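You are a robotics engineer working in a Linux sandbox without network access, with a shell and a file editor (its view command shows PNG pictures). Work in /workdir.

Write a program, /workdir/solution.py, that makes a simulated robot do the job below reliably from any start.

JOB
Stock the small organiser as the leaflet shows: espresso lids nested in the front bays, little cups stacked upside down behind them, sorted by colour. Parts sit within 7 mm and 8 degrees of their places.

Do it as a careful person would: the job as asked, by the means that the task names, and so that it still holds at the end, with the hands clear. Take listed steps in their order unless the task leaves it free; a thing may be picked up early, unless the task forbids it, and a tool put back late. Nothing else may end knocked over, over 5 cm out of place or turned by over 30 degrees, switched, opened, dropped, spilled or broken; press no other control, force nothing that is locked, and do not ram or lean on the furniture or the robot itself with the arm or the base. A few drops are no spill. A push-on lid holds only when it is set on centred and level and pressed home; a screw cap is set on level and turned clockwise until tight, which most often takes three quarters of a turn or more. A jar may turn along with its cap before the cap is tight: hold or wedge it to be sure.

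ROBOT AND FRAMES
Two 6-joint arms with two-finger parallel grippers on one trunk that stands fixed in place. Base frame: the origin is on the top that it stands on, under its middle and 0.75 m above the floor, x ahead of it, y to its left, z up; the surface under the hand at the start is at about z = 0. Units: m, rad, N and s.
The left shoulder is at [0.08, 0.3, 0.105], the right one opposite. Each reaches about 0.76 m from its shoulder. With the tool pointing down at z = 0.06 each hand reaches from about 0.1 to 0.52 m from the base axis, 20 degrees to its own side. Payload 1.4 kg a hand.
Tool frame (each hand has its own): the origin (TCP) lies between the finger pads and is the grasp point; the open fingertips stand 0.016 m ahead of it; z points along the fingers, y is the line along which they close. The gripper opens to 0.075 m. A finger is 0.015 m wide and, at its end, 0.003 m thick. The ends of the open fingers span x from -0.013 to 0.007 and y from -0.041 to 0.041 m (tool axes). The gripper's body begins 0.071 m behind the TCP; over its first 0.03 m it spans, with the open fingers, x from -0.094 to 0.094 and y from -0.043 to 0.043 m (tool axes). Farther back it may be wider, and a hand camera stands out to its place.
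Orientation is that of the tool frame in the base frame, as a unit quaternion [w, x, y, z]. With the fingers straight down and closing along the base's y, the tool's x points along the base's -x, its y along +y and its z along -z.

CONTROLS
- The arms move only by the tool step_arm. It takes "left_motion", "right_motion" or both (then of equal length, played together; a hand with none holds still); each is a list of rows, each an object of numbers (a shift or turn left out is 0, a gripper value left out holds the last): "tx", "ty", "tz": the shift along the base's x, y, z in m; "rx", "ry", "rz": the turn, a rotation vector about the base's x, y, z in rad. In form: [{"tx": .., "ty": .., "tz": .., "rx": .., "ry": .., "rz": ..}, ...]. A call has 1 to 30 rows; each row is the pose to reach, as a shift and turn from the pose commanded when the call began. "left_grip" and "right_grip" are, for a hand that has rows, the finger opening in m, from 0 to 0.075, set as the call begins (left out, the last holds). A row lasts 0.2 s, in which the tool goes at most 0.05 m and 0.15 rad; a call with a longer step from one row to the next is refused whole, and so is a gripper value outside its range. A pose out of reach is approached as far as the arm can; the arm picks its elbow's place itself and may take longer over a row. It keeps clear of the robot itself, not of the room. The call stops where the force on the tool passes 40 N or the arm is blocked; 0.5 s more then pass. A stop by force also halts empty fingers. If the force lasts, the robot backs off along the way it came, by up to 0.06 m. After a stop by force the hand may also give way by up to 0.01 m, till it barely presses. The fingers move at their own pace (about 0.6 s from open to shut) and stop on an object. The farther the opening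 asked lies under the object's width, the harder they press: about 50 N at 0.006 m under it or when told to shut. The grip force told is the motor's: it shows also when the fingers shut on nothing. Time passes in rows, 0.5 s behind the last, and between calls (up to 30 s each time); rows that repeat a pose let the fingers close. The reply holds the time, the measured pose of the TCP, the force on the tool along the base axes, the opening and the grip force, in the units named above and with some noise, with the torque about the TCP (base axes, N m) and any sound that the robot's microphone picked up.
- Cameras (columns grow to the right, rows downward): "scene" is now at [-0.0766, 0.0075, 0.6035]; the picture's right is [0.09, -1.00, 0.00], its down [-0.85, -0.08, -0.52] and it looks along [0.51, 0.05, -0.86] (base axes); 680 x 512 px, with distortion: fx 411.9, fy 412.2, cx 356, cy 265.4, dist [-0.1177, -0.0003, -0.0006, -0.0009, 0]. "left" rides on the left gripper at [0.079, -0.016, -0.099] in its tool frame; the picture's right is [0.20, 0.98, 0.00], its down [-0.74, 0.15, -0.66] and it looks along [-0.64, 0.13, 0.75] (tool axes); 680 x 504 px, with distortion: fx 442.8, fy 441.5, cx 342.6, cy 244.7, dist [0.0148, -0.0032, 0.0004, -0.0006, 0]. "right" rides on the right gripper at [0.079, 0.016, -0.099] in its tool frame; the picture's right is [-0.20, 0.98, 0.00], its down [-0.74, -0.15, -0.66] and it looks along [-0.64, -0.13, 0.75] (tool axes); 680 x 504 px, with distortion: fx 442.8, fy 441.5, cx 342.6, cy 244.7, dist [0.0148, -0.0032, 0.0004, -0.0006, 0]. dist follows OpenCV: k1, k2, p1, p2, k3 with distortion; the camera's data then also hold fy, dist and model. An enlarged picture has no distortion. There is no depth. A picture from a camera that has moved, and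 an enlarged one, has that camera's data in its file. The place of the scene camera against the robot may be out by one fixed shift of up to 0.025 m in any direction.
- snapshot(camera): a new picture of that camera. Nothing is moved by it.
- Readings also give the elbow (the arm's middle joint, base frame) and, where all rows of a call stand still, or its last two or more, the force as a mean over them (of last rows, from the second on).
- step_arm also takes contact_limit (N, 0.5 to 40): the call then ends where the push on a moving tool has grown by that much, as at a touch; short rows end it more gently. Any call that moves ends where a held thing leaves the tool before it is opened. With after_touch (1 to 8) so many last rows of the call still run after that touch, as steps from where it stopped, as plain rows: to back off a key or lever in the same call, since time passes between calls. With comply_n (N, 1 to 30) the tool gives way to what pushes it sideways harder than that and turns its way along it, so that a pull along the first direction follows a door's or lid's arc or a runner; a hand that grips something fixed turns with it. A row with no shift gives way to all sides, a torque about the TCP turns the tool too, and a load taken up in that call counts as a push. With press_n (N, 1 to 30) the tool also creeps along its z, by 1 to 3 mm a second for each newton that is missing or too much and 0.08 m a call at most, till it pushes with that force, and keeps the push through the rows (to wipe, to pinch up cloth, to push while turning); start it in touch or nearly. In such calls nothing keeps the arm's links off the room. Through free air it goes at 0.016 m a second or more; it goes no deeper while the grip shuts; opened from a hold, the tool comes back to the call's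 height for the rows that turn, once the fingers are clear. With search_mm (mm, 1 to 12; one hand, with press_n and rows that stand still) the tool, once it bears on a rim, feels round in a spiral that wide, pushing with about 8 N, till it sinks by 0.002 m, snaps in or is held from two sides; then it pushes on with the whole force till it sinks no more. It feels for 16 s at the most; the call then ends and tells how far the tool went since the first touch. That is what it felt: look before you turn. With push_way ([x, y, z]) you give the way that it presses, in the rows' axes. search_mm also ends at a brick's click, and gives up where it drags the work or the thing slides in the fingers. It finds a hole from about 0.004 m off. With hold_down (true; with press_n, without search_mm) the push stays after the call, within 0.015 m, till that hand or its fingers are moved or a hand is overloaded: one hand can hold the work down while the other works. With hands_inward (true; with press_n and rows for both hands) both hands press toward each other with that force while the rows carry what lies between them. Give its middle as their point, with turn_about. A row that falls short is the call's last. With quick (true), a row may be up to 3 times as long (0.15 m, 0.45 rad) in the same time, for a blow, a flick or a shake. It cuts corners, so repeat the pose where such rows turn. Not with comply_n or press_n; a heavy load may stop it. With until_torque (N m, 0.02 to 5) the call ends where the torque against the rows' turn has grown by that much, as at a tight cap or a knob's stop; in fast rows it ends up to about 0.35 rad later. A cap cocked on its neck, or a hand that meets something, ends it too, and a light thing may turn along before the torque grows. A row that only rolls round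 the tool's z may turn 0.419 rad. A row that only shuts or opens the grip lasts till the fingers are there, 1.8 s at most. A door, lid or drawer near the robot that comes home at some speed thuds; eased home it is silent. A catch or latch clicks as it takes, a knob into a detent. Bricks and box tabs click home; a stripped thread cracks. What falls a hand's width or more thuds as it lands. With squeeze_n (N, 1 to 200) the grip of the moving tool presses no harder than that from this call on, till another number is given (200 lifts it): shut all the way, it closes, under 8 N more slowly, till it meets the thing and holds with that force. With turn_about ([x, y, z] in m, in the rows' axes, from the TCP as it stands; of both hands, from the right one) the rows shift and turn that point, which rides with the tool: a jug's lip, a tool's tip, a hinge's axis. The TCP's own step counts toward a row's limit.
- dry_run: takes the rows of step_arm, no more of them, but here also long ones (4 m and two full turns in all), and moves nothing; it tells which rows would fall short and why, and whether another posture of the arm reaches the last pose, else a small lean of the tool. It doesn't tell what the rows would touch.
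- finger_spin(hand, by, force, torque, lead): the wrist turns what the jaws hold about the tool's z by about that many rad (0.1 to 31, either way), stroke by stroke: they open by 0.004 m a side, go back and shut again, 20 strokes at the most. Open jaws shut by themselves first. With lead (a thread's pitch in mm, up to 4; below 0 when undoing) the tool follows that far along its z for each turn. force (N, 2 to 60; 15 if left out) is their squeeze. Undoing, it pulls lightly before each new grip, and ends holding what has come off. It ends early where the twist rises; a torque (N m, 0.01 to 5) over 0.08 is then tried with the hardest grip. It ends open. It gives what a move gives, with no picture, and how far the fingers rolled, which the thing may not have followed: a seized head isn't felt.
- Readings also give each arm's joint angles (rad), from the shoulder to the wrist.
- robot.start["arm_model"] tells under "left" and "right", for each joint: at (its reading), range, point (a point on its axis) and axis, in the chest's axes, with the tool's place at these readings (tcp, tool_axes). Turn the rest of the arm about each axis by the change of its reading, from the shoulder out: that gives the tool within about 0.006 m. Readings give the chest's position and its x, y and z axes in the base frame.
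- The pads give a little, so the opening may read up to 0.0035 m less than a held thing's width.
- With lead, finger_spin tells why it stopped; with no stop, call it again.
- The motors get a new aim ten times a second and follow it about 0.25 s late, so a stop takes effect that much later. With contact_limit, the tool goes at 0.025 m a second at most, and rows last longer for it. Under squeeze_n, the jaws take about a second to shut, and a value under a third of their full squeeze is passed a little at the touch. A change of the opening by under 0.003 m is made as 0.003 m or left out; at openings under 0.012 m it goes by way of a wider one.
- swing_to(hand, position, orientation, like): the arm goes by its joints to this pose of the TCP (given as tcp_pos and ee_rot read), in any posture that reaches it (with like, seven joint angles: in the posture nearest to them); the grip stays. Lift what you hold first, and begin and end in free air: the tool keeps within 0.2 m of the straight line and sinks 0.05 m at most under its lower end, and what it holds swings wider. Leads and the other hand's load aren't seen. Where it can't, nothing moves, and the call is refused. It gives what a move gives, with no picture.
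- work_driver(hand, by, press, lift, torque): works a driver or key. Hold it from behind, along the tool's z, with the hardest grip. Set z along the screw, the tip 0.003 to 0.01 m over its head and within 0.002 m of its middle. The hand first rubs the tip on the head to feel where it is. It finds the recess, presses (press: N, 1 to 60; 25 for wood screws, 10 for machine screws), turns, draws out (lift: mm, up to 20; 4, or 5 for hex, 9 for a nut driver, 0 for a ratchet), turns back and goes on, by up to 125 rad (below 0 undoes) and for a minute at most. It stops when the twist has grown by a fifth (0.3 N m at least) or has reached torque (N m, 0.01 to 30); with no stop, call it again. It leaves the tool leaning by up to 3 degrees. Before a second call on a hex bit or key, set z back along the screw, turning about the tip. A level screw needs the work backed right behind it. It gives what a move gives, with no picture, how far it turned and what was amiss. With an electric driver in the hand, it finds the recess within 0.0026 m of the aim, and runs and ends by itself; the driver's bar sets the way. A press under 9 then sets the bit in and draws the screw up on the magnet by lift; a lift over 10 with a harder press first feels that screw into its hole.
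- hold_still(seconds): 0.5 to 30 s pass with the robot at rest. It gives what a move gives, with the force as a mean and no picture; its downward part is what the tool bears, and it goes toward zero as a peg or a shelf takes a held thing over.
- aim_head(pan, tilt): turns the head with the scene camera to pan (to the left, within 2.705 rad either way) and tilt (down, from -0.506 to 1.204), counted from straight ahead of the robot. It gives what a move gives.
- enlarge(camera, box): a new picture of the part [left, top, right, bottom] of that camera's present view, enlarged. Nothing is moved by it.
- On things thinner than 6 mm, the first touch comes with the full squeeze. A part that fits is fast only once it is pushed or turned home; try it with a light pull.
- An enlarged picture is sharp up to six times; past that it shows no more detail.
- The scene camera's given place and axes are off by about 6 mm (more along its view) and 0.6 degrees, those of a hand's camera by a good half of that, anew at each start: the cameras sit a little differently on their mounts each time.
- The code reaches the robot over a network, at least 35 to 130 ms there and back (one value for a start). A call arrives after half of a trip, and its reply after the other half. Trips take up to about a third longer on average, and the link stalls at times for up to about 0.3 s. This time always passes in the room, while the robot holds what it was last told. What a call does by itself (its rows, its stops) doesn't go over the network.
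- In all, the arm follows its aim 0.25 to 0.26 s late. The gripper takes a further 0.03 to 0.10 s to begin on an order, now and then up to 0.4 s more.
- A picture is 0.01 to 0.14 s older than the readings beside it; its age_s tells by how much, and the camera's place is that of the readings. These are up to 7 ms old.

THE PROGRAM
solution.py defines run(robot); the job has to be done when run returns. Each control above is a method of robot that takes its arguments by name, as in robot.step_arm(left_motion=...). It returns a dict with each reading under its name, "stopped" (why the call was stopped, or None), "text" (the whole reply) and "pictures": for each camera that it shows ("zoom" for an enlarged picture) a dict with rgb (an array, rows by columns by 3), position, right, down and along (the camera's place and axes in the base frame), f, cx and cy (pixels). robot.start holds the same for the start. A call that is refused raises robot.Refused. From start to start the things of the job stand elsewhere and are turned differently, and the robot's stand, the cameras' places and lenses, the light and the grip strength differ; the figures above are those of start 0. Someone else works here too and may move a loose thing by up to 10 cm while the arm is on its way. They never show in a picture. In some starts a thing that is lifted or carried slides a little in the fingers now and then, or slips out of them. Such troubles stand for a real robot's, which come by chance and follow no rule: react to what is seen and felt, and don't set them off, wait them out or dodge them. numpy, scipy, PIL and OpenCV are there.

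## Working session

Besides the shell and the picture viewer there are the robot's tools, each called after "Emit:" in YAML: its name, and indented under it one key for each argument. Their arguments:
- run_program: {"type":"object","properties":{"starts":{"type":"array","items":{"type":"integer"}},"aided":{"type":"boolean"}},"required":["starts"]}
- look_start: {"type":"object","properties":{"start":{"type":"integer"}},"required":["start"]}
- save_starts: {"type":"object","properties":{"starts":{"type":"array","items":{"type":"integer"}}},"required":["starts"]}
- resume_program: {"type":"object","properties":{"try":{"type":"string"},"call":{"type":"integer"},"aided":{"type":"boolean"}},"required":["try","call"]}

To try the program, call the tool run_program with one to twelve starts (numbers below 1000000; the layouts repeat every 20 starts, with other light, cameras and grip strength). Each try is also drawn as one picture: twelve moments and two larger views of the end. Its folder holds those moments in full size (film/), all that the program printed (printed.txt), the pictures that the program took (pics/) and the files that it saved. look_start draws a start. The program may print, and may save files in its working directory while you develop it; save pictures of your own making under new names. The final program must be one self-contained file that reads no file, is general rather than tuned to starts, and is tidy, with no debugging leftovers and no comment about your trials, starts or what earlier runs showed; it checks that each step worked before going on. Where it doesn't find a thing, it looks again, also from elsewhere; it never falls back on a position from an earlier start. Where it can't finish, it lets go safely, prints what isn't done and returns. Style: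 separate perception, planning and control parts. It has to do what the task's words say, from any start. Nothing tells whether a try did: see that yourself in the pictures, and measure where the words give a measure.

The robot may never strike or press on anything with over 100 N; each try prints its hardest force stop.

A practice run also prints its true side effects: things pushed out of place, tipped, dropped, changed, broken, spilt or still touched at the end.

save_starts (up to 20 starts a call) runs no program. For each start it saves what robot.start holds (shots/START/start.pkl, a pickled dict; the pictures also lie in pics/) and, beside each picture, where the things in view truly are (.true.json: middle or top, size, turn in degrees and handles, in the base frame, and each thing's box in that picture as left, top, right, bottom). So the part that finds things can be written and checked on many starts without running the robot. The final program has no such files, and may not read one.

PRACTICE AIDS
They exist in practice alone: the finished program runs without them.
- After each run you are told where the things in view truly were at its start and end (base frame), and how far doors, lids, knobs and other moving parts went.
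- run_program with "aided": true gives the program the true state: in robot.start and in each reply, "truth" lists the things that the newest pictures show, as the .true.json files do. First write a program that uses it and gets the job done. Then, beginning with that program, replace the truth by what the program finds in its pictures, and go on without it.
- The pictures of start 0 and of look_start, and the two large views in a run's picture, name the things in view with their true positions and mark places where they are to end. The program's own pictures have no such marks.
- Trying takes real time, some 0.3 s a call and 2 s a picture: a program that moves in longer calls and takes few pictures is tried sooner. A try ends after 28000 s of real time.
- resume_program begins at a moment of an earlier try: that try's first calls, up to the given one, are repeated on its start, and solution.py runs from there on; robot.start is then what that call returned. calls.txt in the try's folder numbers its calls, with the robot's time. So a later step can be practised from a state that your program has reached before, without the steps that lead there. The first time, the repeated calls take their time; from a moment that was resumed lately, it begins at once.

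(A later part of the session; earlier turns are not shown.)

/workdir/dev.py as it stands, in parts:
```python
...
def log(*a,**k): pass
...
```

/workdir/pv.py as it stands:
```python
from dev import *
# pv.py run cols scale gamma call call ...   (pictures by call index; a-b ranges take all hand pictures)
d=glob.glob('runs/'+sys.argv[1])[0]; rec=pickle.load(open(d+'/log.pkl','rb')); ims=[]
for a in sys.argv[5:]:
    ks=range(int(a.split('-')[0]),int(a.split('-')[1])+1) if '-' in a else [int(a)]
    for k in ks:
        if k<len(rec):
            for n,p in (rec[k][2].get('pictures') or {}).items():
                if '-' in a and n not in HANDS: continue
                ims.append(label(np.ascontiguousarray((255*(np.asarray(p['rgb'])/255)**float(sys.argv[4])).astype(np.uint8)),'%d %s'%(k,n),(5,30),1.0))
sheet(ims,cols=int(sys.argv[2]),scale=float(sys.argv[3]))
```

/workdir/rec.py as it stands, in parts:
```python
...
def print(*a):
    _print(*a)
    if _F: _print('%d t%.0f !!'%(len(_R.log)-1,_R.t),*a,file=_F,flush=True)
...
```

```bash
cd /workdir; L=$(grep -n 'does not sit' runs/019_start55/dev.txt | head -1 | cut -d: -f1); head -8 runs/019_start55/dev.txt; sed -n "$((L-48)),$((L+135))p" runs/019_start55/dev.txt | grep -v ' top \|insp\|white cup\|STOP.*left the tool'| cut -c1-150
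```

```text
0 t0 mount s0.77 v1.00 [-3.3 -0.  -0.6 -0.   0.   0.1]
2 t6 mount s0.80 v1.00 [-2.6 -0.8  5.2  0.3  0.1 -0.2]
8 t13 insp s0.86 v1.00 [ 0.  0.  0.  0.  0. -0.]
12 t13 survey org [342.7  17.8] -0.2 loose 11 all True
14 t30 locate s0.75 v0.81 [-11.4   8.8  -1.1  -0.6   1.7   1.1] {'again': False}
16 t34 locate s0.69 v0.83 [-0.9  0.9 -0.1 -0.3  0.2  0.1] {'again': False}
19 t40 insp s0.86 v1.00 [ 0.  0.  0.  0. -0. -0.]
20 t40 survey org [342.7  17.8] -0.2 loose 11 all True
209 t353 mark mark 1
210 t354 down [ -2.2   0.9 -10.2   0.2   0.3   0.5] gap 75.0/0.0 Fz 1.0
211 t356 down [-0.2  0.2 -1.2  0.   0.1  0. ] gap 75.0/0.1 Fz 3.4
213 t358 grip [ 0.   0.7 -1.1  0.1  0.  -0.3] gap 64.1/15.0 Fz 3.5
215 t359 held s0.85 v0.84 [-0.8 -0.4  1.1 -0.2  0.  -0.7] gap 64.0/15.2 Fz -0.2 mark -1
217 t365 held s0.83 v0.85 [-0.   0.3 -0.3  0.2  0.6  0.1] gap 64.0/14.8 Fz 0.3 mark None
218 t367 down [ 0.2  0.5 -9.5  0.1 -0.7 -0.2] gap 64.0/14.8 Fz 0.7
219 t368 down [ 0.4 -0.5  0.1 -0.2 -0.2 -0.4] gap 64.0/14.9 Fz 0.3
220 t369 open gap 75.0/0.1 Fz 0.0
226 t377 bay s0.81 v1.00 [-1.8 -0.  -0.2  0.2  1.7  0. ] mark 0 {'part': 'brown cup at (0.377, -0.033)', 'anyhow': False}
226 t377 bay s0.72 v1.00 [-0.4  0.2 -0.1  0.7  1.9 -0. ] mark 0 {'part': 'black lid at (0.304, -0.032)', 'anyhow': False}
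226 t377 survey org [342.7  17.8] -0.2 loose 6 all True 
      TRUE cup [-3.3 -0.5] z 28 yaw -1 tilt 0 
      TRUE cup [-3.3 -0.5] z 40 yaw -1 tilt 0 
      TRUE cup [-3.3 -1.5] z 40 yaw 1 tilt 0 
      TRUE cup [-3.3 -1.5] z 28 yaw 181 tilt 0 
      TRUE lid [ 0.3 -0.5] z 6 yaw 1 tilt 0
226 t377 MOVE black lid at (0.153, -0.004) left lean 17 yaw -99 -> -0 BAY cost 6.3
229 t395 locate s0.84 v1.00 [-1.6 -1.7 -1.  -0.1 -0.  -0. ] {'again': False}
229 t395 mark mark -2
232 t397 locate s0.83 v1.00 [ 0.7  0.8  0.9 -0.2 -0.   0. ] {'again': True}
232 t397 mark mark 1
233 t399 down [  0.3   1.5 -10.4   0.3   0.2   0.2] gap 75.0/0.0 Fz 0.3
234 t400 down [-0.7  1.2 -1.2  0.2  0.1 -0.2] gap 74.9/0.1 Fz 6.1
236 t402 grip [ 0.2  1.4 -1.2  0.1  0.   0. ] gap 64.6/19.5 Fz 2.8
238 t403 held s0.86 v0.86 [ 0.2  0.2  0.6 -0.4  0.2  1. ] gap 64.4/19.8 Fz -0.6 mark 1
240 t408 held s0.71 v0.86 [-1.1 -0.2  0.9 -0.3  0.1 -1. ] gap 64.4/20.1 Fz -0.7 mark -1
240 t408 locate s0.76 v0.50 [-1.   0.6  0.8 -0.   0.1  0. ] {'again': False}
243 t412 held s0.67 v0.86 [ 0.4 -0.1 -0.6 -2.7  0.3 17. ] gap 64.6/20.1 Fz 0.6 mark 17
243 t412 locate s0.75 v0.35 [ 1.3  0.9  0.5 -0.  -0.1  0.1] {'again': True}
244 t413 down [ -1.4  -0.7 -20.6  -0.    0.2  -0.3] gap 64.6/20.4 Fz 0.5
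245 t414 down [-0.  -0.7 -9.6 -0.1 -0.2  0.4] gap 64.6/20.2 Fz 0.7
246 t416 down [-1.   0.9 -4.  -0.1  0.4  0.3] gap 64.6/20.3 Fz 0.8
247 t416 down+ [-0.2 -0.5 -1.3 -0.1  0.3  0.1] gap 64.6/20.2 Fz 1.7
248 t416 turned gap 64.6/20.2 Fz 1.7 mark 0
249 t418 open gap 68.5/0.0 Fz 0.6
255 t427 bay s0.78 v1.00 [ 1.5  3.8 -0.  -0.2  2.1  0. ] mark -4 {'part': 'black lid at (0.304, -0.032)', 'anyhow': False}
255 t427 bay s0.81 v1.00 [ 0.1 -4.5  0.   0.2  1.9  0. ] mark 0 {'part': 'brown cup at (0.377, -0.033)', 'anyhow': False}
255 t427 judge {'dev': np.float64(0.81)}
255 t427 !! The brown cup at (0.380, -0.037) does not sit well.
255 t427 judge {'dev': np.float64(0.55)}
255 t427 survey org [342.7  17.8] -0.2 loose 6 all True 
      TRUE cup [-2.5 -1.1] z 28 yaw -1 tilt 0 
      TRUE cup [-2.5 -1.1] z 40 yaw -1 tilt 0 
      TRUE cup [-1.3 -6.2] z 40 yaw 1 tilt 0 
      TRUE cup [-1.2 -5.2] z 28 yaw 181 tilt 0 
      TRUE lid [2.5 3.1] z 11 yaw -3 tilt 0 
      TRUE lid [2.5 3.1] z 6 yaw -1 tilt 0
255 t427 MOVE brown cup at (0.380, -0.037) right lean 17 yaw 43 -> 45 BAY cost 0.2
258 t437 locate s0.85 v1.00 [-1.3 -1.8  1.5 -1.   1.  -0. ] {'again': False}
258 t437 mark mark 2
260 t439 locate s0.77 v1.00 [-0.8  1.2 -0.1 -0.3  0.1 -0. ] {'again': True}
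260 t439 mark mark None
261 t440 down [ -0.6   0.1 -37.7  -0.1  -0.2  -0.2] gap 62.0/0.1 Fz 0.9
262 t441 down [ -0.3  -0.2 -20.9  -0.2  -0.1  -0.2] gap 62.0/0.2 Fz 0.7
263 t442 down [ 0.5  0.8 -8.5  0.  -0.4 -0.2] gap 62.0/0.1 Fz -0.4
264 t444 down [-0.7 -1.1  0.1 -0.1  0.3  0.1] gap 62.0/0.0 Fz 0.4
266 t445 grip [-0.4 -1.3 -1.3  0.   0.4  0. ] gap 48.7/3.6 Fz -0.1
269 t448 held s0.63 v0.80 [ 2.9  4.  -1.7  0.4 -1.   5.2] gap 48.2/1.1 Fz -2.3 mark 5
270 t448 held s0.62 v0.80 [ 0.1  0.  -0.  -0.  -0.1  0.5] gap 48.2/1.1 Fz -2.3 mark 0
274 t457 bay s0.86 v1.00 [-0.5 -3.6 -0.2  0.2  1.4  0. ] mark 0 {'part': 'brown cup at (0.379, -0.034)', 'anyhow': False}
274 t457 bay s0.78 v1.00 [-0.4  0.  -0.1  0.1  1.9 -0. ] mark 0 {'part': 'black lid at (0.306, -0.028)', 'anyhow': False}
274 t457 judge {'dev': np.float64(0.82)}
274 t457 survey org [342.7  17.8] -0.2 loose 5 all True 
      TRUE cup [-2.5 -1.1] z 28 yaw -1 tilt 0 
      TRUE cup [-2.5 -1.1] z 40 yaw -1 tilt 0 
      TRUE TIPPED {'name': 'little paper cup', 'centre': [0.119, -0.474, 0.127], 'size': [0.062, 0.062, 0.062], 'yaw': 158.0, 'tilt': 8, 'foot_top_z':
      TRUE cup [-1.3 -6.2] z 28 yaw 181 tilt 0 
      TRUE lid [2.5 3.1] z 11 yaw -3 tilt 0 
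      TRUE lid [2.5 3.1] z 6 yaw -1 tilt 0
274 t457 MOVE brown cup at (0.380, -0.037) right lean 17 yaw 45 -> 45 BAY cost 0.1
277 t466 held s0.65 v0.80 [-0.9 -1.3  1.7  0.2 -0.4 -3.5] gap 48.2/1.0 Fz 1.3 mark -5
277 t466 locate s0.75 v0.30 [-0.9 -1.1  0.3 -0.2  0.1  0.4] {'again': False}
281 t470 held s0.56 v0.80 [ 0.6  0.8 -0.5  0.4 -0.   1.9] gap 48.2/0.7 Fz 0.7 mark 3
281 t470 locate s0.69 v0.28 [-0.1  1.   0.5 -0.1  0.   0.1] {'again': True}
282 t472 down [  0.9   0.9 -21.7  -0.6  -0.3  -0.4] gap 48.2/0.4 Fz 1.8
283 t473 down [ -0.3  -0.1 -11.5  -0.1   0.1   0.1] gap 48.2/1.2 Fz 1.9
284 t474 down [ 1.  -0.   2.8  0.1 -0.1  0.1] gap 48.2/0.7 Fz 2.1
285 t474 turned gap 48.2/0.7 Fz 2.1 mark -1
286 t476 open gap 62.2/0.1 Fz -0.8
292 t484 bay s0.81 v1.00 [-3.5 -1.7 -0.3  0.2  1.7  0. ] mark -3 {'part': 'brown cup at (0.380, -0.038)', 'anyhow': False}
292 t484 bay s0.78 v1.00 [-0.5 -0.  -0.1 -0.1  2.  -0. ] mark 0 {'part': 'black lid at (0.306, -0.028)', 'anyhow': False}
292 t484 judge {'dev': np.float64(1.14)}
292 t484 !! The brown cup at (0.378, -0.039) does not sit well.
292 t484 survey org [342.7  17.8] -0.2 loose 6 all True 
      TRUE cup [-2.5 -1.1] z 28 yaw -1 tilt 0 
      TRUE cup [-2.5 -1.1] z 40 yaw -1 tilt 0 
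      TRUE cup [-2.3 -8.1] z 40 yaw 0 tilt 0 
      TRUE cup [-2.3 -8.1] z 28 yaw 180 tilt 0 
      TRUE lid [2.5 3.1] z 11 yaw -3 tilt 0 
      TRUE lid [2.5 3.1] z 6 yaw -1 tilt 0
292 t484 MOVE brown cup at (0.378, -0.039) right lean 17 yaw 42 -> 45 BAY cost 0.1
295 t494 locate s0.85 v1.00 [-1.9 -0.5  0.4 -0.9  1.  -0. ] {'again': False}
295 t494 mark mark 2
297 t496 locate s0.77 v1.00 [ 0.3  0.3  0.4 -0.1  0.2 -0. ] {'again': True}
297 t496 mark mark None
298 t497 down [  0.3   0.3 -38.9   0.3  -0.1  -0.1] gap 62.0/0.1 Fz 0.6
299 t498 down [ -0.6   0.3 -20.   -0.3   0.1  -0.2] gap 62.0/0.1 Fz 1.3
300 t499 down [ 0.2  0.4 -9.7  0.   0.  -0.1] gap 62.0/0.1 Fz 1.0
301 t500 down [-1.1  0.1 -1.2 -0.3  0.1 -0.2] gap 62.0/0.1 Fz 2.0
304 t504 grip [-0.4 -0.3 -2.5 -0.2  0.2 -0.2] gap 48.4/1.7 Fz -0.2
306 t505 held s0.61 v0.80 [ 2.7  3.1 -1.5  0.5 -0.7  4.6] gap 48.2/0.7 Fz -1.5 mark 4
307 t505 held s0.61 v0.81 [ 0.1  0.1 -0.1 -0.  -0.   0.3] gap 48.2/0.7 Fz -1.5 mark 0
311 t513 bay s0.85 v1.00 [-2.2 -2.3 -0.2  0.2  1.4  0. ] mark -1 {'part': 'brown cup at (0.380, -0.038)', 'anyhow': False}
311 t513 bay s0.78 v1.00 [-0.4 -0.  -0.1 -0.1  1.9 -0. ] mark 0 {'part': 'black lid at (0.306, -0.028)', 'anyhow': False}
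311 t513 judge {'dev': np.float64(1.19)}
311 t513 !! The brown cup at (0.379, -0.040) does not sit well.
311 t513 survey org [342.7  17.8] -0.2 loose 6 all True 
      TRUE cup [-2.5 -1.1] z 28 yaw -1 tilt 0 
      TRUE cup [-2.5 -1.1] z 40 yaw -1 tilt 0 
      TRUE TIPPED {'name': 'little paper cup', 'centre': [0.121, -0.476, 0.125], 'size': [0.062, 0.062, 0.062], 'yaw': 157.0, 'tilt': 8, 'foot_top_z':
      TRUE cup [-1.3 -8.2] z 28 yaw 180 tilt 0 
      TRUE lid [2.5 3.1] z 11 yaw -3 tilt 0 
      TRUE lid [2.5 3.1] z 6 yaw -1 tilt 0
311 t513 MOVE brown cup at (0.378, -0.039) right lean 17 yaw 44 -> 75 [150.   0.] cost 3.0
314 t525 held s0.73 v0.80 [ 0.4 -1.9  1.1 -1.2 -0.4 -3. ] gap 48.2/0.7 Fz -1.9 mark -5
315 t526 down [-1.4 -1.8 -9.1 -0.  -0.   0.1] gap 48.2/0.6 Fz 0.3
316 t528 down [-1.1 -0.8 -1.3 -0.3  0.2 -0.2] gap 48.2/0.4 Fz 0.8
317 t529 open gap 65.2/0.0 Fz 0.4
322 t536 bay s0.84 v1.00 [-1.3  0.2 -0.2  0.2  1.4  0. ] mark 0 {'part': 'brown cup at (0.379, -0.040)', 'anyhow': False}
322 t536 bay s0.79 v1.00 [-0.4 -0.  -0.1 -0.1  2.  -0. ] mark 0 {'part': 'black lid at (0.306, -0.028)', 'anyhow': False}
322 t536 judge {'dev': np.float64(1.2)}
322 t536 !! The brown cup at (0.380, -0.040) does not sit well.
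322 t536 survey org [342.7  17.8] -0.2 loose 7 all True 
      TRUE cup [-2.5 -1.1] z 28 yaw -1 tilt 0 
      TRUE cup [-2.5 -1.1] z 40 yaw -1 tilt 0 
      TRUE cup [-1.3 -8.2] z 28 yaw 180 tilt 0 
      TRUE lid [2.5 3.1] z 11 yaw -3 tilt 0 
      TRUE lid [2.5 3.1] z 6 yaw -1 tilt 0
322 t536 MOVE brown cup at (0.380, -0.040) right lean 17 yaw 27 -> 30 BAY cost 1.5
325 t545 locate s0.84 v1.00 [-1.8 -1.2  0.1 -0.6  1.3 -0. ] {'again': False}
325 t545 mark mark None
328 t548 locate s0.78 v1.00 [-0.4  1.8  0.8 -0.2  0.1 -0. ] {'again': True}
328 t548 mark mark None
329 t550 down [ -0.6   1.1 -20.6  -0.1   0.2   0.1] gap 62.0/0.1 Fz 0.6
330 t551 down [ 0.9 -0.4 -9.3 -0.3  0.2 -0.2] gap 62.0/0.0 Fz 0.9
331 t552 down [ 0.4 -0.7 -2.  -0.1  0.4 -0.1] gap 62.0/0.1 Fz 1.3
332 t553 down+ [-0.1 -0.2  1.9  0.2 -0.1  0. ] gap 62.0/0.0 Fz 0.0
334 t555 grip [-0.2 -0.2  1.8  0.2 -0.1  0. ] gap 48.2/1.3 Fz 0.5
337 t558 held s0.73 v0.77 [ 2.9  1.  -0.6  0.1 -1.1  3.1] gap 48.2/0.9 Fz -0.6 mark 2
338 t558 held s0.73 v0.77 [ 0.3  0.  -0.7 -0.1  0.4  0.6] gap 48.2/0.9 Fz -0.6 mark 1
342 t566 bay s0.77 v1.00 [-0.3 -0.  -0.2 -0.   1.9 -0. ] mark 0 {'part': 'black lid at (0.306, -0.028)', 'anyhow': False}
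342 t566 survey org [342.7  17.8] -0.2 loose 6 all True 
      TRUE cup [-2.5 -1.1] z 28 yaw -1 tilt 0 
      TRUE cup [-2.5 -1.1] z 40 yaw -1 tilt 0 
      TRUE TIPPED {'name': 'little paper cup', 'centre': [0.121, -0.476, 0.131], 'size': [0.062, 0.062, 0.062], 'yaw': -6.0, 'tilt': 7, 'foot_top_z': 
      TRUE lid [2.5 3.1] z 11 yaw -3 tilt 0 
      TRUE lid [2.5 3.1] z 6 yaw -1 tilt 0
342 t566 MOVE brown cup at (0.380, -0.040) right lean 17 yaw 27 -> 30 BAY cost 0.3
345 t574 held s0.77 v0.78 [-0.   0.  -0.1 -0.   0.1 -0.5] gap 48.2/0.7 Fz -1.6 mark -1
```

```bash
cd /workdir; export OMP_NUM_THREADS=1; cat > t41.py <<'EOF'
from dev import *
for d,k in (('019_start49',461),('019_start53',201)):
    rec=pickle.load(open(f'runs/{d}/log.pkl','rb'))
    for i in range(k-4,k+5):
        n,a,r=rec[i]; T=r.get('truth'); T=T if isinstance(T,list) or T is None else T['things']
        print(i,n,r.get('time_s'),r.get('left_tcp_pos'),r.get('left_finger_gap'),len(a.get('left_motion',[])))
        for t in T or []:
            if t['name']=='espresso lid' and (t['tilt']>3 or t['centre'][2]>0.035): print('     ',t)
    print([ (i,n) for i,(n,a,r) in enumerate(rec) if k<i<k+30 and r.get('pictures')])
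EOF
python t41.py; python pv.py '019_start49' 3 0.9 0.7 458 460 463 464 465 466; cp v/a.png v/b.png; python pv.py '019_start53' 3 0.9 0.7 198 200 203 204 205 206
```

```text
457 step_arm 754.4 [0.3462, 0.1024, 0.0272] 0.064 3
458 snapshot None None None 0
459 step_arm 758.6 [0.2839, 0.0161, 0.1104] 0.0615 9
      {'name': 'espresso lid', 'centre': [0.284, 0.078, 0.008], 'size': [0.065, 0.065, 0.015], 'yaw': 117.0, 'tilt': 180, 'foot_top_z': [0.0, 0.015]}
460 snapshot None None None 0
      {'name': 'espresso lid', 'centre': [0.284, 0.078, 0.008], 'size': [0.065, 0.065, 0.015], 'yaw': 117.0, 'tilt': 180, 'foot_top_z': [0.0, 0.015]}
461 step_arm 764.5 [0.164, 0.4457, 0.146] 0.0745 20
      {'name': 'espresso lid', 'centre': [0.284, 0.078, 0.008], 'size': [0.065, 0.065, 0.015], 'yaw': 117.0, 'tilt': 180, 'foot_top_z': [0.0, 0.015]}
462 step_arm 765.5 [0.1252, 0.4695, 0.1478] 0.0745 2
      {'name': 'espresso lid', 'centre': [0.284, 0.078, 0.008], 'size': [0.065, 0.065, 0.015], 'yaw': 117.0, 'tilt': 180, 'foot_top_z': [0.0, 0.015]}
463 snapshot None None None 0
      {'name': 'espresso lid', 'centre': [0.284, 0.078, 0.008], 'size': [0.065, 0.065, 0.015], 'yaw': 117.0, 'tilt': 180, 'foot_top_z': [0.0, 0.015]}
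464 enlarge None None None 0
      {'name': 'espresso lid', 'centre': [0.284, 0.078, 0.008], 'size': [0.065, 0.065, 0.015], 'yaw': 117.0, 'tilt': 180, 'foot_top_z': [0.0, 0.015]}
465 enlarge None None None 0
      {'name': 'espresso lid', 'centre': [0.284, 0.078, 0.008], 'size': [0.065, 0.065, 0.015], 'yaw': 117.0, 'tilt': 180, 'foot_top_z': [0.0, 0.015]}
[(463, 'snapshot'), (464, 'enlarge'), (465, 'enlarge'), (466, 'enlarge'), (467, 'enlarge'), (468, 'enlarge'), (469, 'enlarge'), (471, 'snapshot'), (472, 'enlarge'), (473, 'enlarge'), (474, 'enlarge'), (476, 'snapshot'), (477, 'enlarge'), (478, 'enlarge'), (479, 'enlarge'), (480, 'enlarge'), (482, 'snapshot'), (483, 'enlarge'), (484, 'enlarge'), (485, 'enlarge'), (486, 'enlarge'), (489, 'snapshot')]
197 step_arm 305.0 [0.2459, 0.1911, 0.0318] 0.0644 3
198 snapshot None None None 0
199 step_arm 309.1 [0.2604, -0.0039, 0.0947] 0.0605 12
      {'name': 'espresso lid', 'centre': [0.242, 0.032, 0.028], 'size': [0.065, 0.065, 0.015], 'yaw': -93.0, 'tilt': 44, 'foot_top_z': [-0.006, 0.062]}
200 snapshot None None None 0
      {'name': 'espresso lid', 'centre': [0.242, 0.032, 0.028], 'size': [0.065, 0.065, 0.015], 'yaw': -93.0, 'tilt': 44, 'foot_top_z': [-0.006, 0.062]}
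201 step_arm 314.6 [0.1527, 0.4713, 0.1497] 0.0749 20
      {'name': 'espresso lid', 'centre': [0.242, 0.032, 0.028], 'size': [0.065, 0.065, 0.015], 'yaw': -93.0, 'tilt': 44, 'foot_top_z': [-0.006, 0.062]}
202 step_arm 315.3 [0.128, 0.4854, 0.1517] 0.0749 1
      {'name': 'espresso lid', 'centre': [0.242, 0.032, 0.028], 'size': [0.065, 0.065, 0.015], 'yaw': -93.0, 'tilt': 44, 'foot_top_z': [-0.006, 0.062]}
203 snapshot None None None 0
      {'name': 'espresso lid', 'centre': [0.242, 0.032, 0.028], 'size': [0.065, 0.065, 0.015], 'yaw': -93.0, 'tilt': 44, 'foot_top_z': [-0.006, 0.062]}
204 enlarge None None None 0
      {'name': 'espresso lid', 'centre': [0.242, 0.032, 0.028], 'size': [0.065, 0.065, 0.015], 'yaw': -93.0, 'tilt': 44, 'foot_top_z': [-0.006, 0.062]}
205 enlarge None None None 0
      {'name': 'espresso lid', 'centre': [0.242, 0.032, 0.028], 'size': [0.065, 0.065, 0.015], 'yaw': -93.0, 'tilt': 44, 'foot_top_z': [-0.006, 0.062]}
[(203, 'snapshot'), (204, 'enlarge'), (205, 'enlarge'), (206, 'enlarge'), (207, 'enlarge'), (208, 'enlarge'), (209, 'enlarge'), (211, 'snapshot'), (212, 'enlarge'), (213, 'enlarge'), (214, 'enlarge'), (215, 'enlarge'), (217, 'snapshot'), (218, 'enlarge'), (219, 'enlarge'), (220, 'enlarge'), (221, 'enlarge'), (223, 'snapshot'), (224, 'enlarge'), (225, 'enlarge'), (226, 'enlarge'), (227, 'enlarge'), (229, 'snapshot')]
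```

View /workdir/v/b.png

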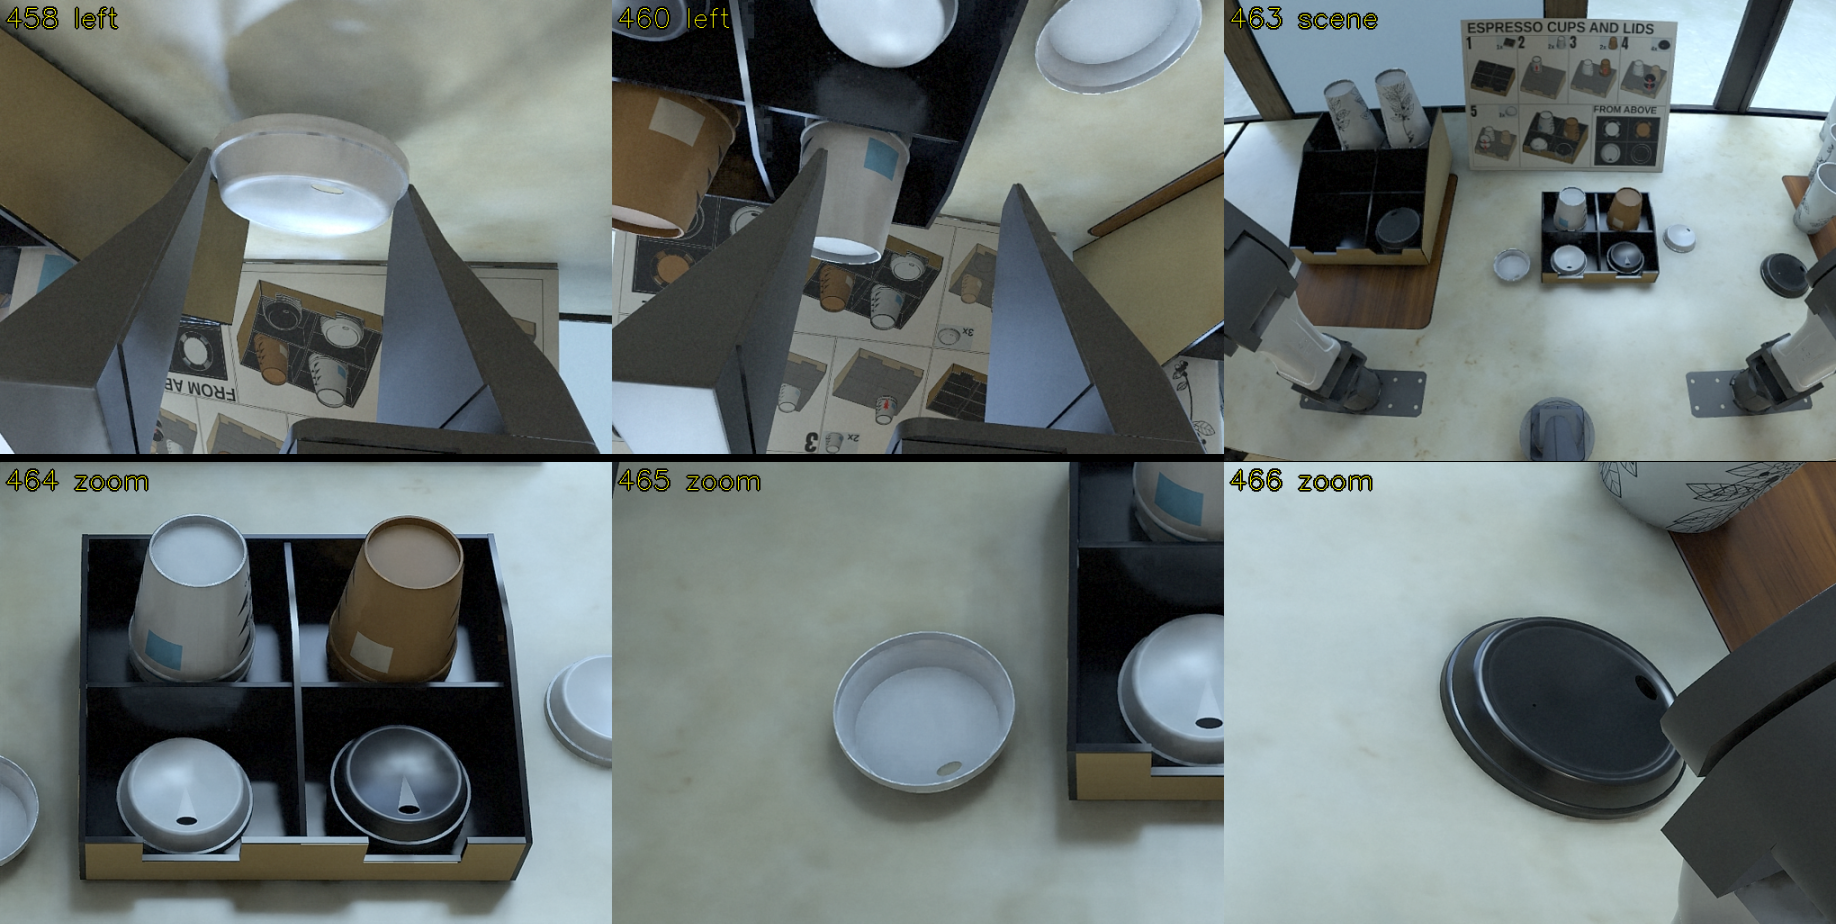

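View /workdir/v/a.png

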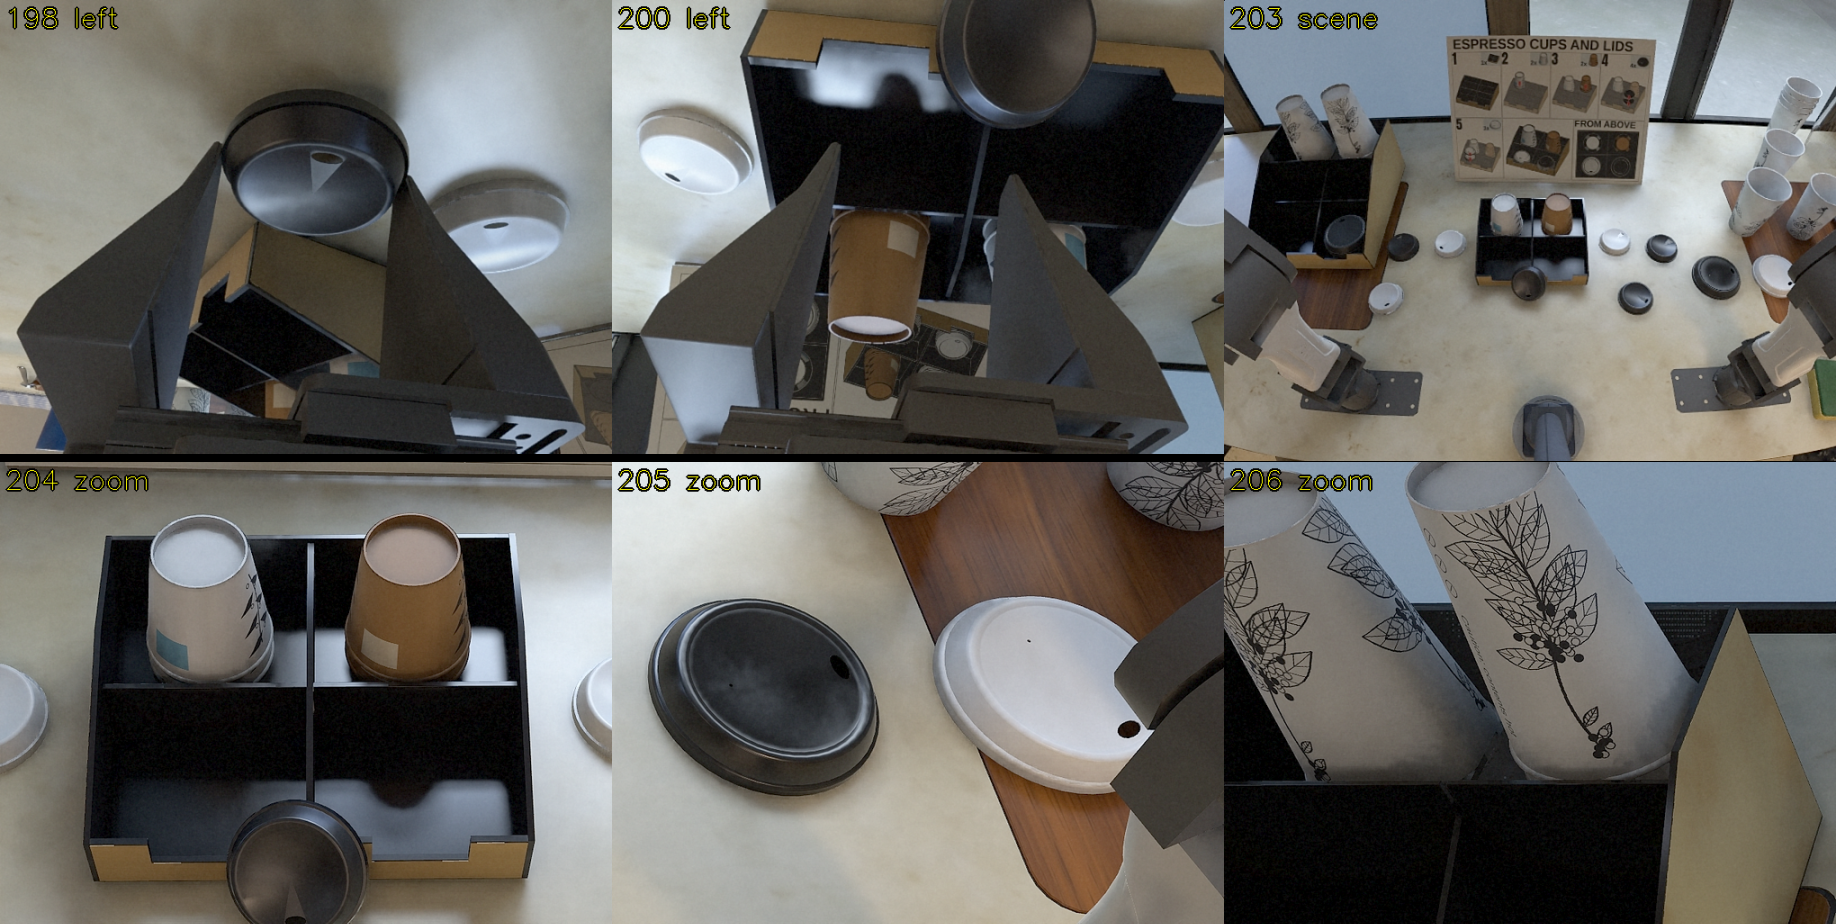

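```bash
cd /workdir; export OMP_NUM_THREADS=1; ls runs | tr '\n' ' '; cat > t42.py <<'EOF'
import glob,re,numpy as np
for f in sorted(glob.glob('runs/01[2-9]_*/dev.txt')):
    first=True; what=''; n=0; out=[]; t0=0
    for l in open(f):
        w=l.split()
        if ' MOVE ' in l: what=' '.join(w[3:5]+w[8:13])
        if ' grip ' in l: first=True; n+=1; t0=int(w[1][1:])
        if ' held ' in l and '[' in l:
            e=np.array(l[l.index('[')+1:l.index(']')].split(),float)
            if abs(e[5])>6.5 or np.linalg.norm(e[:3])>(6 if first else 4.5) or np.hypot(*e[3:5])>5: out.append('   carry %d +%ds %s %s %s'%(n,int(w[1][1:])-t0,what,'first' if first else '',l.strip()[:110]))
            first=False
        if '!!' in l and ('left the tool' in l or 'not in the hand' in l and 'Drawing' not in l): out.append('   carry %d +%ds %s %s'%(n,int(w[1][1:])-t0,what,l.strip()[:110]))
    print(f,n); 
    for o in out: print(o)
EOF
python t42.py
```

```text
002_start11 003_start11 004_start11 005_start11 006_start11 007_start11 008_start1 008_start12 008_start13 008_start2 008_start23 008_start29 008_start4 008_start6 009_start1 010_start0 010_start1 010_start13 010_start9 011_start0 011_start21 011_start29 011_start33 012_start21 013_start21 014_start0 014_start21 014_start29 014_start33 015_start0 016_start21 017_start42 017_start43 017_start44 017_start45 017_start46 017_start47 017_start48 017_start50 017_start51 017_start52 018_start63 018_start65 018_start67 018_start68 019_start49 019_start53 019_start54 019_start55 019_start56 019_start57 019_start58 019_start59 019_start60 019_start61 runs/014_start0/dev.txt 16
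   carry 7 +2s black lid left lean 17 yaw 15 first 198 t364 held s0.83 v0.86 [ -1.1   0.6   1.1  -0.2   0.  -10.1] gap 64.0/14.9 Fz -1.5 mark -10
   carry 12 +6s black lid left lean 17 yaw 10  336 t629 held s0.76 v0.87 [ 2.3 -0.8 -0.1 -2.4 -1.1  8.7] gap 64.0/17.3 Fz 1.1 mark 9
runs/014_start21/dev.txt 14
runs/014_start29/dev.txt 17
runs/014_start33/dev.txt 15
runs/015_start0/dev.txt 0
runs/016_start21/dev.txt 0
runs/017_start42/dev.txt 17
runs/017_start43/dev.txt 18
   carry 1 +31s white cup right lean 17 yaw 1  70 t139 held s0.79 v0.76 [-0.5  2.6 -0.7  0.4  0.3  6.9] gap 48.3/1.7 Fz -1.2 mark 5
runs/017_start44/dev.txt 16
runs/017_start45/dev.txt 16
   carry 14 +1s white lid left lean 24 yaw -41 first 407 t719 held s0.73 v0.86 [-5.5  3.9  3.2 -0.1  1.4 -0.9] gap 63.2/7.3 Fz -0.1 mark -1
runs/017_start46/dev.txt 18
runs/017_start47/dev.txt 18
runs/017_start48/dev.txt 18
runs/017_start50/dev.txt 16
runs/017_start51/dev.txt 17
   carry 15 +7s white lid left lean 24 yaw -41  396 t618 held s0.70 v0.87 [-8.5 -0.6  2.8 -0.5 -1.2  2.2] gap 62.7/5.3 Fz 0.3 mark 2
runs/017_start52/dev.txt 18
   carry 11 +5s black lid left lean -0 yaw -84  310 t520 held s0.85 v0.84 [-2.4  2.5  3.4  0.5  2.2  0. ] gap 64.5/27.8 Fz 0.0 mark 0
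runs/018_start63/dev.txt 24
   carry 1 +29s white cup right lean 24 yaw 5  70 t105 held s0.60 v0.81 [ 3.9  2.  -1.3  0.1  0.2  1.7] gap 48.3/0.9 Fz -0.5 mark 2
   carry 8 +19s black lid left lean 17 yaw -71  289 t406 held s0.43 v0.92 [ 7.2 -0.3 -3.5 -0.8 -0.9  0. ] gap 64.5/17.0 Fz -0.9 mark None
   carry 9 +2s black lid left lean 31 yaw 1 first 344 t473 held s0.73 v0.79 [-6.5  0.4  7.1  1.3 -0.5  0.7] gap 64.0/15.6 Fz -0.7 mark 1
   carry 10 +17s black lid left lean 17 yaw -105  383 t529 held s0.76 v0.86 [-4.  -0.1  2.3 -0.7  1.3  2. ] gap 64.5/20.5 Fz 1.1 mark 2
   carry 11 +1s black lid right lean 17 yaw -12 405 t565 !! Trying again, because the black lid is not in the hand.
   carry 15 +13s black lid left lean 17 yaw -109  504 t736 held s0.45 v0.91 [ 9.   2.  -4.4  0.6  0.7  0. ] gap 64.5/21.2 Fz 0.5 mark None
   carry 16 +1s black lid right lean 24 yaw 8 first 531 t771 held s0.73 v0.88 [-2.6  0.9  0.7  3.2 -5.9  3.9] gap 64.0/15.9 Fz -0.7 mark 4
   carry 17 +6s black lid left lean -0 yaw -84  562 t813 held s0.81 v0.82 [ -0.9   1.7   2.7   0.3   0.7 -12.8] gap 64.0/18.9 Fz 0.9 mark -13
   carry 20 +5s white lid left lean 24 yaw -41  640 t932 held s0.83 v0.85 [-4.2 -0.2  0.4 -0.   3.  -8.1] gap 64.0/17.9 Fz 1.3 mark -8
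   carry 22 +7s white lid right lean 17 yaw 130  713 t1032 held s0.89 v0.87 [ -0.2  -0.2  -0.3  -1.4  -0.8 -10.1] gap 64.3/15.8 Fz 0.2 mark -10
   carry 23 +4s white lid right lean 24 yaw -6 741 t1070 !! Trying again, because the right arm stopped: stopped in row 3 (right hand): the held thing left t
runs/018_start65/dev.txt 21
   carry 4 +3s white cup left lean 17 yaw -32 first 127 t203 held s0.71 v0.80 [ 2.6 -2.8 -0.2 -0.6 -0.3 -7.5] gap 48.0/0.9 Fz 0.3 mark -9
   carry 10 +6s black lid right lean 17 yaw 3  326 t474 held s0.69 v0.85 [-1.6 -6.7  2.8  3.6 -0.5  7. ] gap 64.3/22.1 Fz 0.6 mark 7
runs/018_start67/dev.txt 26
   carry 9 +1s black lid left lean 24 yaw 1 278 t399 !! Trying again, because the black lid is not in the hand.
   carry 17 +0s black lid left lean -0 yaw -99 510 t750 !! Trying again, because the black lid is not in the hand.
runs/018_start68/dev.txt 24
   carry 1 +14s white cup right lean 24 yaw 8  53 t90 held s0.64 v0.81 [ 2.6  1.4 -1.  -0.2  0.9  8.9] gap 48.0/0.9 Fz 0.3 mark 11
   carry 1 +18s white cup right lean 24 yaw 8  57 t94 held s0.86 v0.79 [-2.9 -0.9  1.   0.3 -0.7 -8.7] gap 48.0/1.2 Fz 0.3 mark -10
   carry 3 +1s white cup left lean 17 yaw -0 first 128 t221 held s0.70 v0.78 [ 1.8  1.7  1.   0.4 -2.2 -7.3] gap 47.0/2.4 Fz -0.7 mark -6
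   carry 11 +2s black lid left lean 17 yaw -1 first 369 t571 held s0.59 v0.89 [ 2.  -1.1 -0.4  4.7 -2.7  1.1] gap 62.4/3.4 Fz -1.3 mark None
   carry 14 +11s black lid right lean 17 yaw 35  450 t699 held s0.53 v0.87 [ 4.4 -0.6 -2.3  0.5 -0.4  0. ] gap 64.3/26.5 Fz 0.4 mark None
   carry 14 +15s black lid right lean 17 yaw 35  454 t703 held s0.77 v0.85 [-4.3  0.6  2.2 -0.4  0.4  0.1] gap 64.3/26.3 Fz 0.4 mark 0
   carry 15 +1s black lid left lean -0 yaw -110 479 t739 !! Trying again, because the black lid is not in the hand.
runs/019_start49/dev.txt 18
   carry 16 +6s white lid left lean 31 yaw -36 459 t759 !! Trying again, because the left arm stopped: stopped in row 8 (left hand): the held thing left the 
runs/019_start53/dev.txt 12
   carry 6 +5s black lid left lean 17 yaw -70 199 t309 !! Trying again, because the left arm stopped: stopped in row 11 (left hand): the held thing left the
runs/019_start54/dev.txt 17
runs/019_start55/dev.txt 20
   carry 6 +6s black lid left lean 17 yaw -70  191 t321 held s0.77 v0.88 [ 0.6 -0.3  0.7  1.  -1.5 -9.3] gap 64.0/17.4 Fz 0.4 mark -9
   carry 8 +10s black lid left lean 17 yaw -99  243 t412 held s0.67 v0.86 [ 0.4 -0.1 -0.6 -2.7  0.3 17. ] gap 64.6/20.1 Fz 0.6 mark 17
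   carry 16 +7s black lid left lean 17 yaw -115  484 t802 held s0.75 v0.84 [ -1.8  -0.4   1.1  -0.3   0.5 -10.2] gap 63.8/16.6 Fz -1.1 mark -10
runs/019_start56/dev.txt 17
   carry 5 +2s brown cup left lean 24 yaw -16 first 156 t245 held s0.81 v0.79 [ 2.5  2.7  0.9  2.2 -0.9 -6.8] gap 48.2/1.5 Fz -0.3 mark -7
runs/019_start57/dev.txt 17
   carry 12 +7s black lid left lean -0 yaw -99 first 345 t576 held s0.80 v0.83 [-1.7  3.9  6.8  0.4  2.7 -1. ] gap 64.4/20.4 Fz 0.1 mark -1
   carry 16 +2s white lid left lean -20 yaw -88 first 462 t779 held s0.65 v0.85 [ 1.5 -1.5  0.5 -2.8 -3.3  6.9] gap 64.0/20.3 Fz -0.8 mark 7
runs/019_start58/dev.txt 15
runs/019_start59/dev.txt 16
runs/019_start60/dev.txt 18
runs/019_start61/dev.txt 21
   carry 2 +1s white cup left lean 31 yaw 86 first 102 t190 held s0.55 v0.87 [ 5.8  4.   1.1 -1.  -2.1  0.2] gap 48.1/0.7 Fz -1.0 mark 0
   carry 5 +2s white cup left lean 17 yaw -0 first 195 t336 held s0.75 v0.80 [ 1.4 -3.1  0.1  0.7  0.4  8.6] gap 48.1/0.4 Fz -1.9 mark 10
   carry 10 +2s black lid left lean 17 yaw -94 353 t572 !! Trying again, because the black lid is not in the hand.
   carry 21 +0s white lid left lean 24 yaw -51 first 622 t1026 held s0.72 v0.93 [-7.   4.4  3.8  0.1 -0.8  0.1] gap 64.0/17.6 Fz -0.9 mark 0
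```

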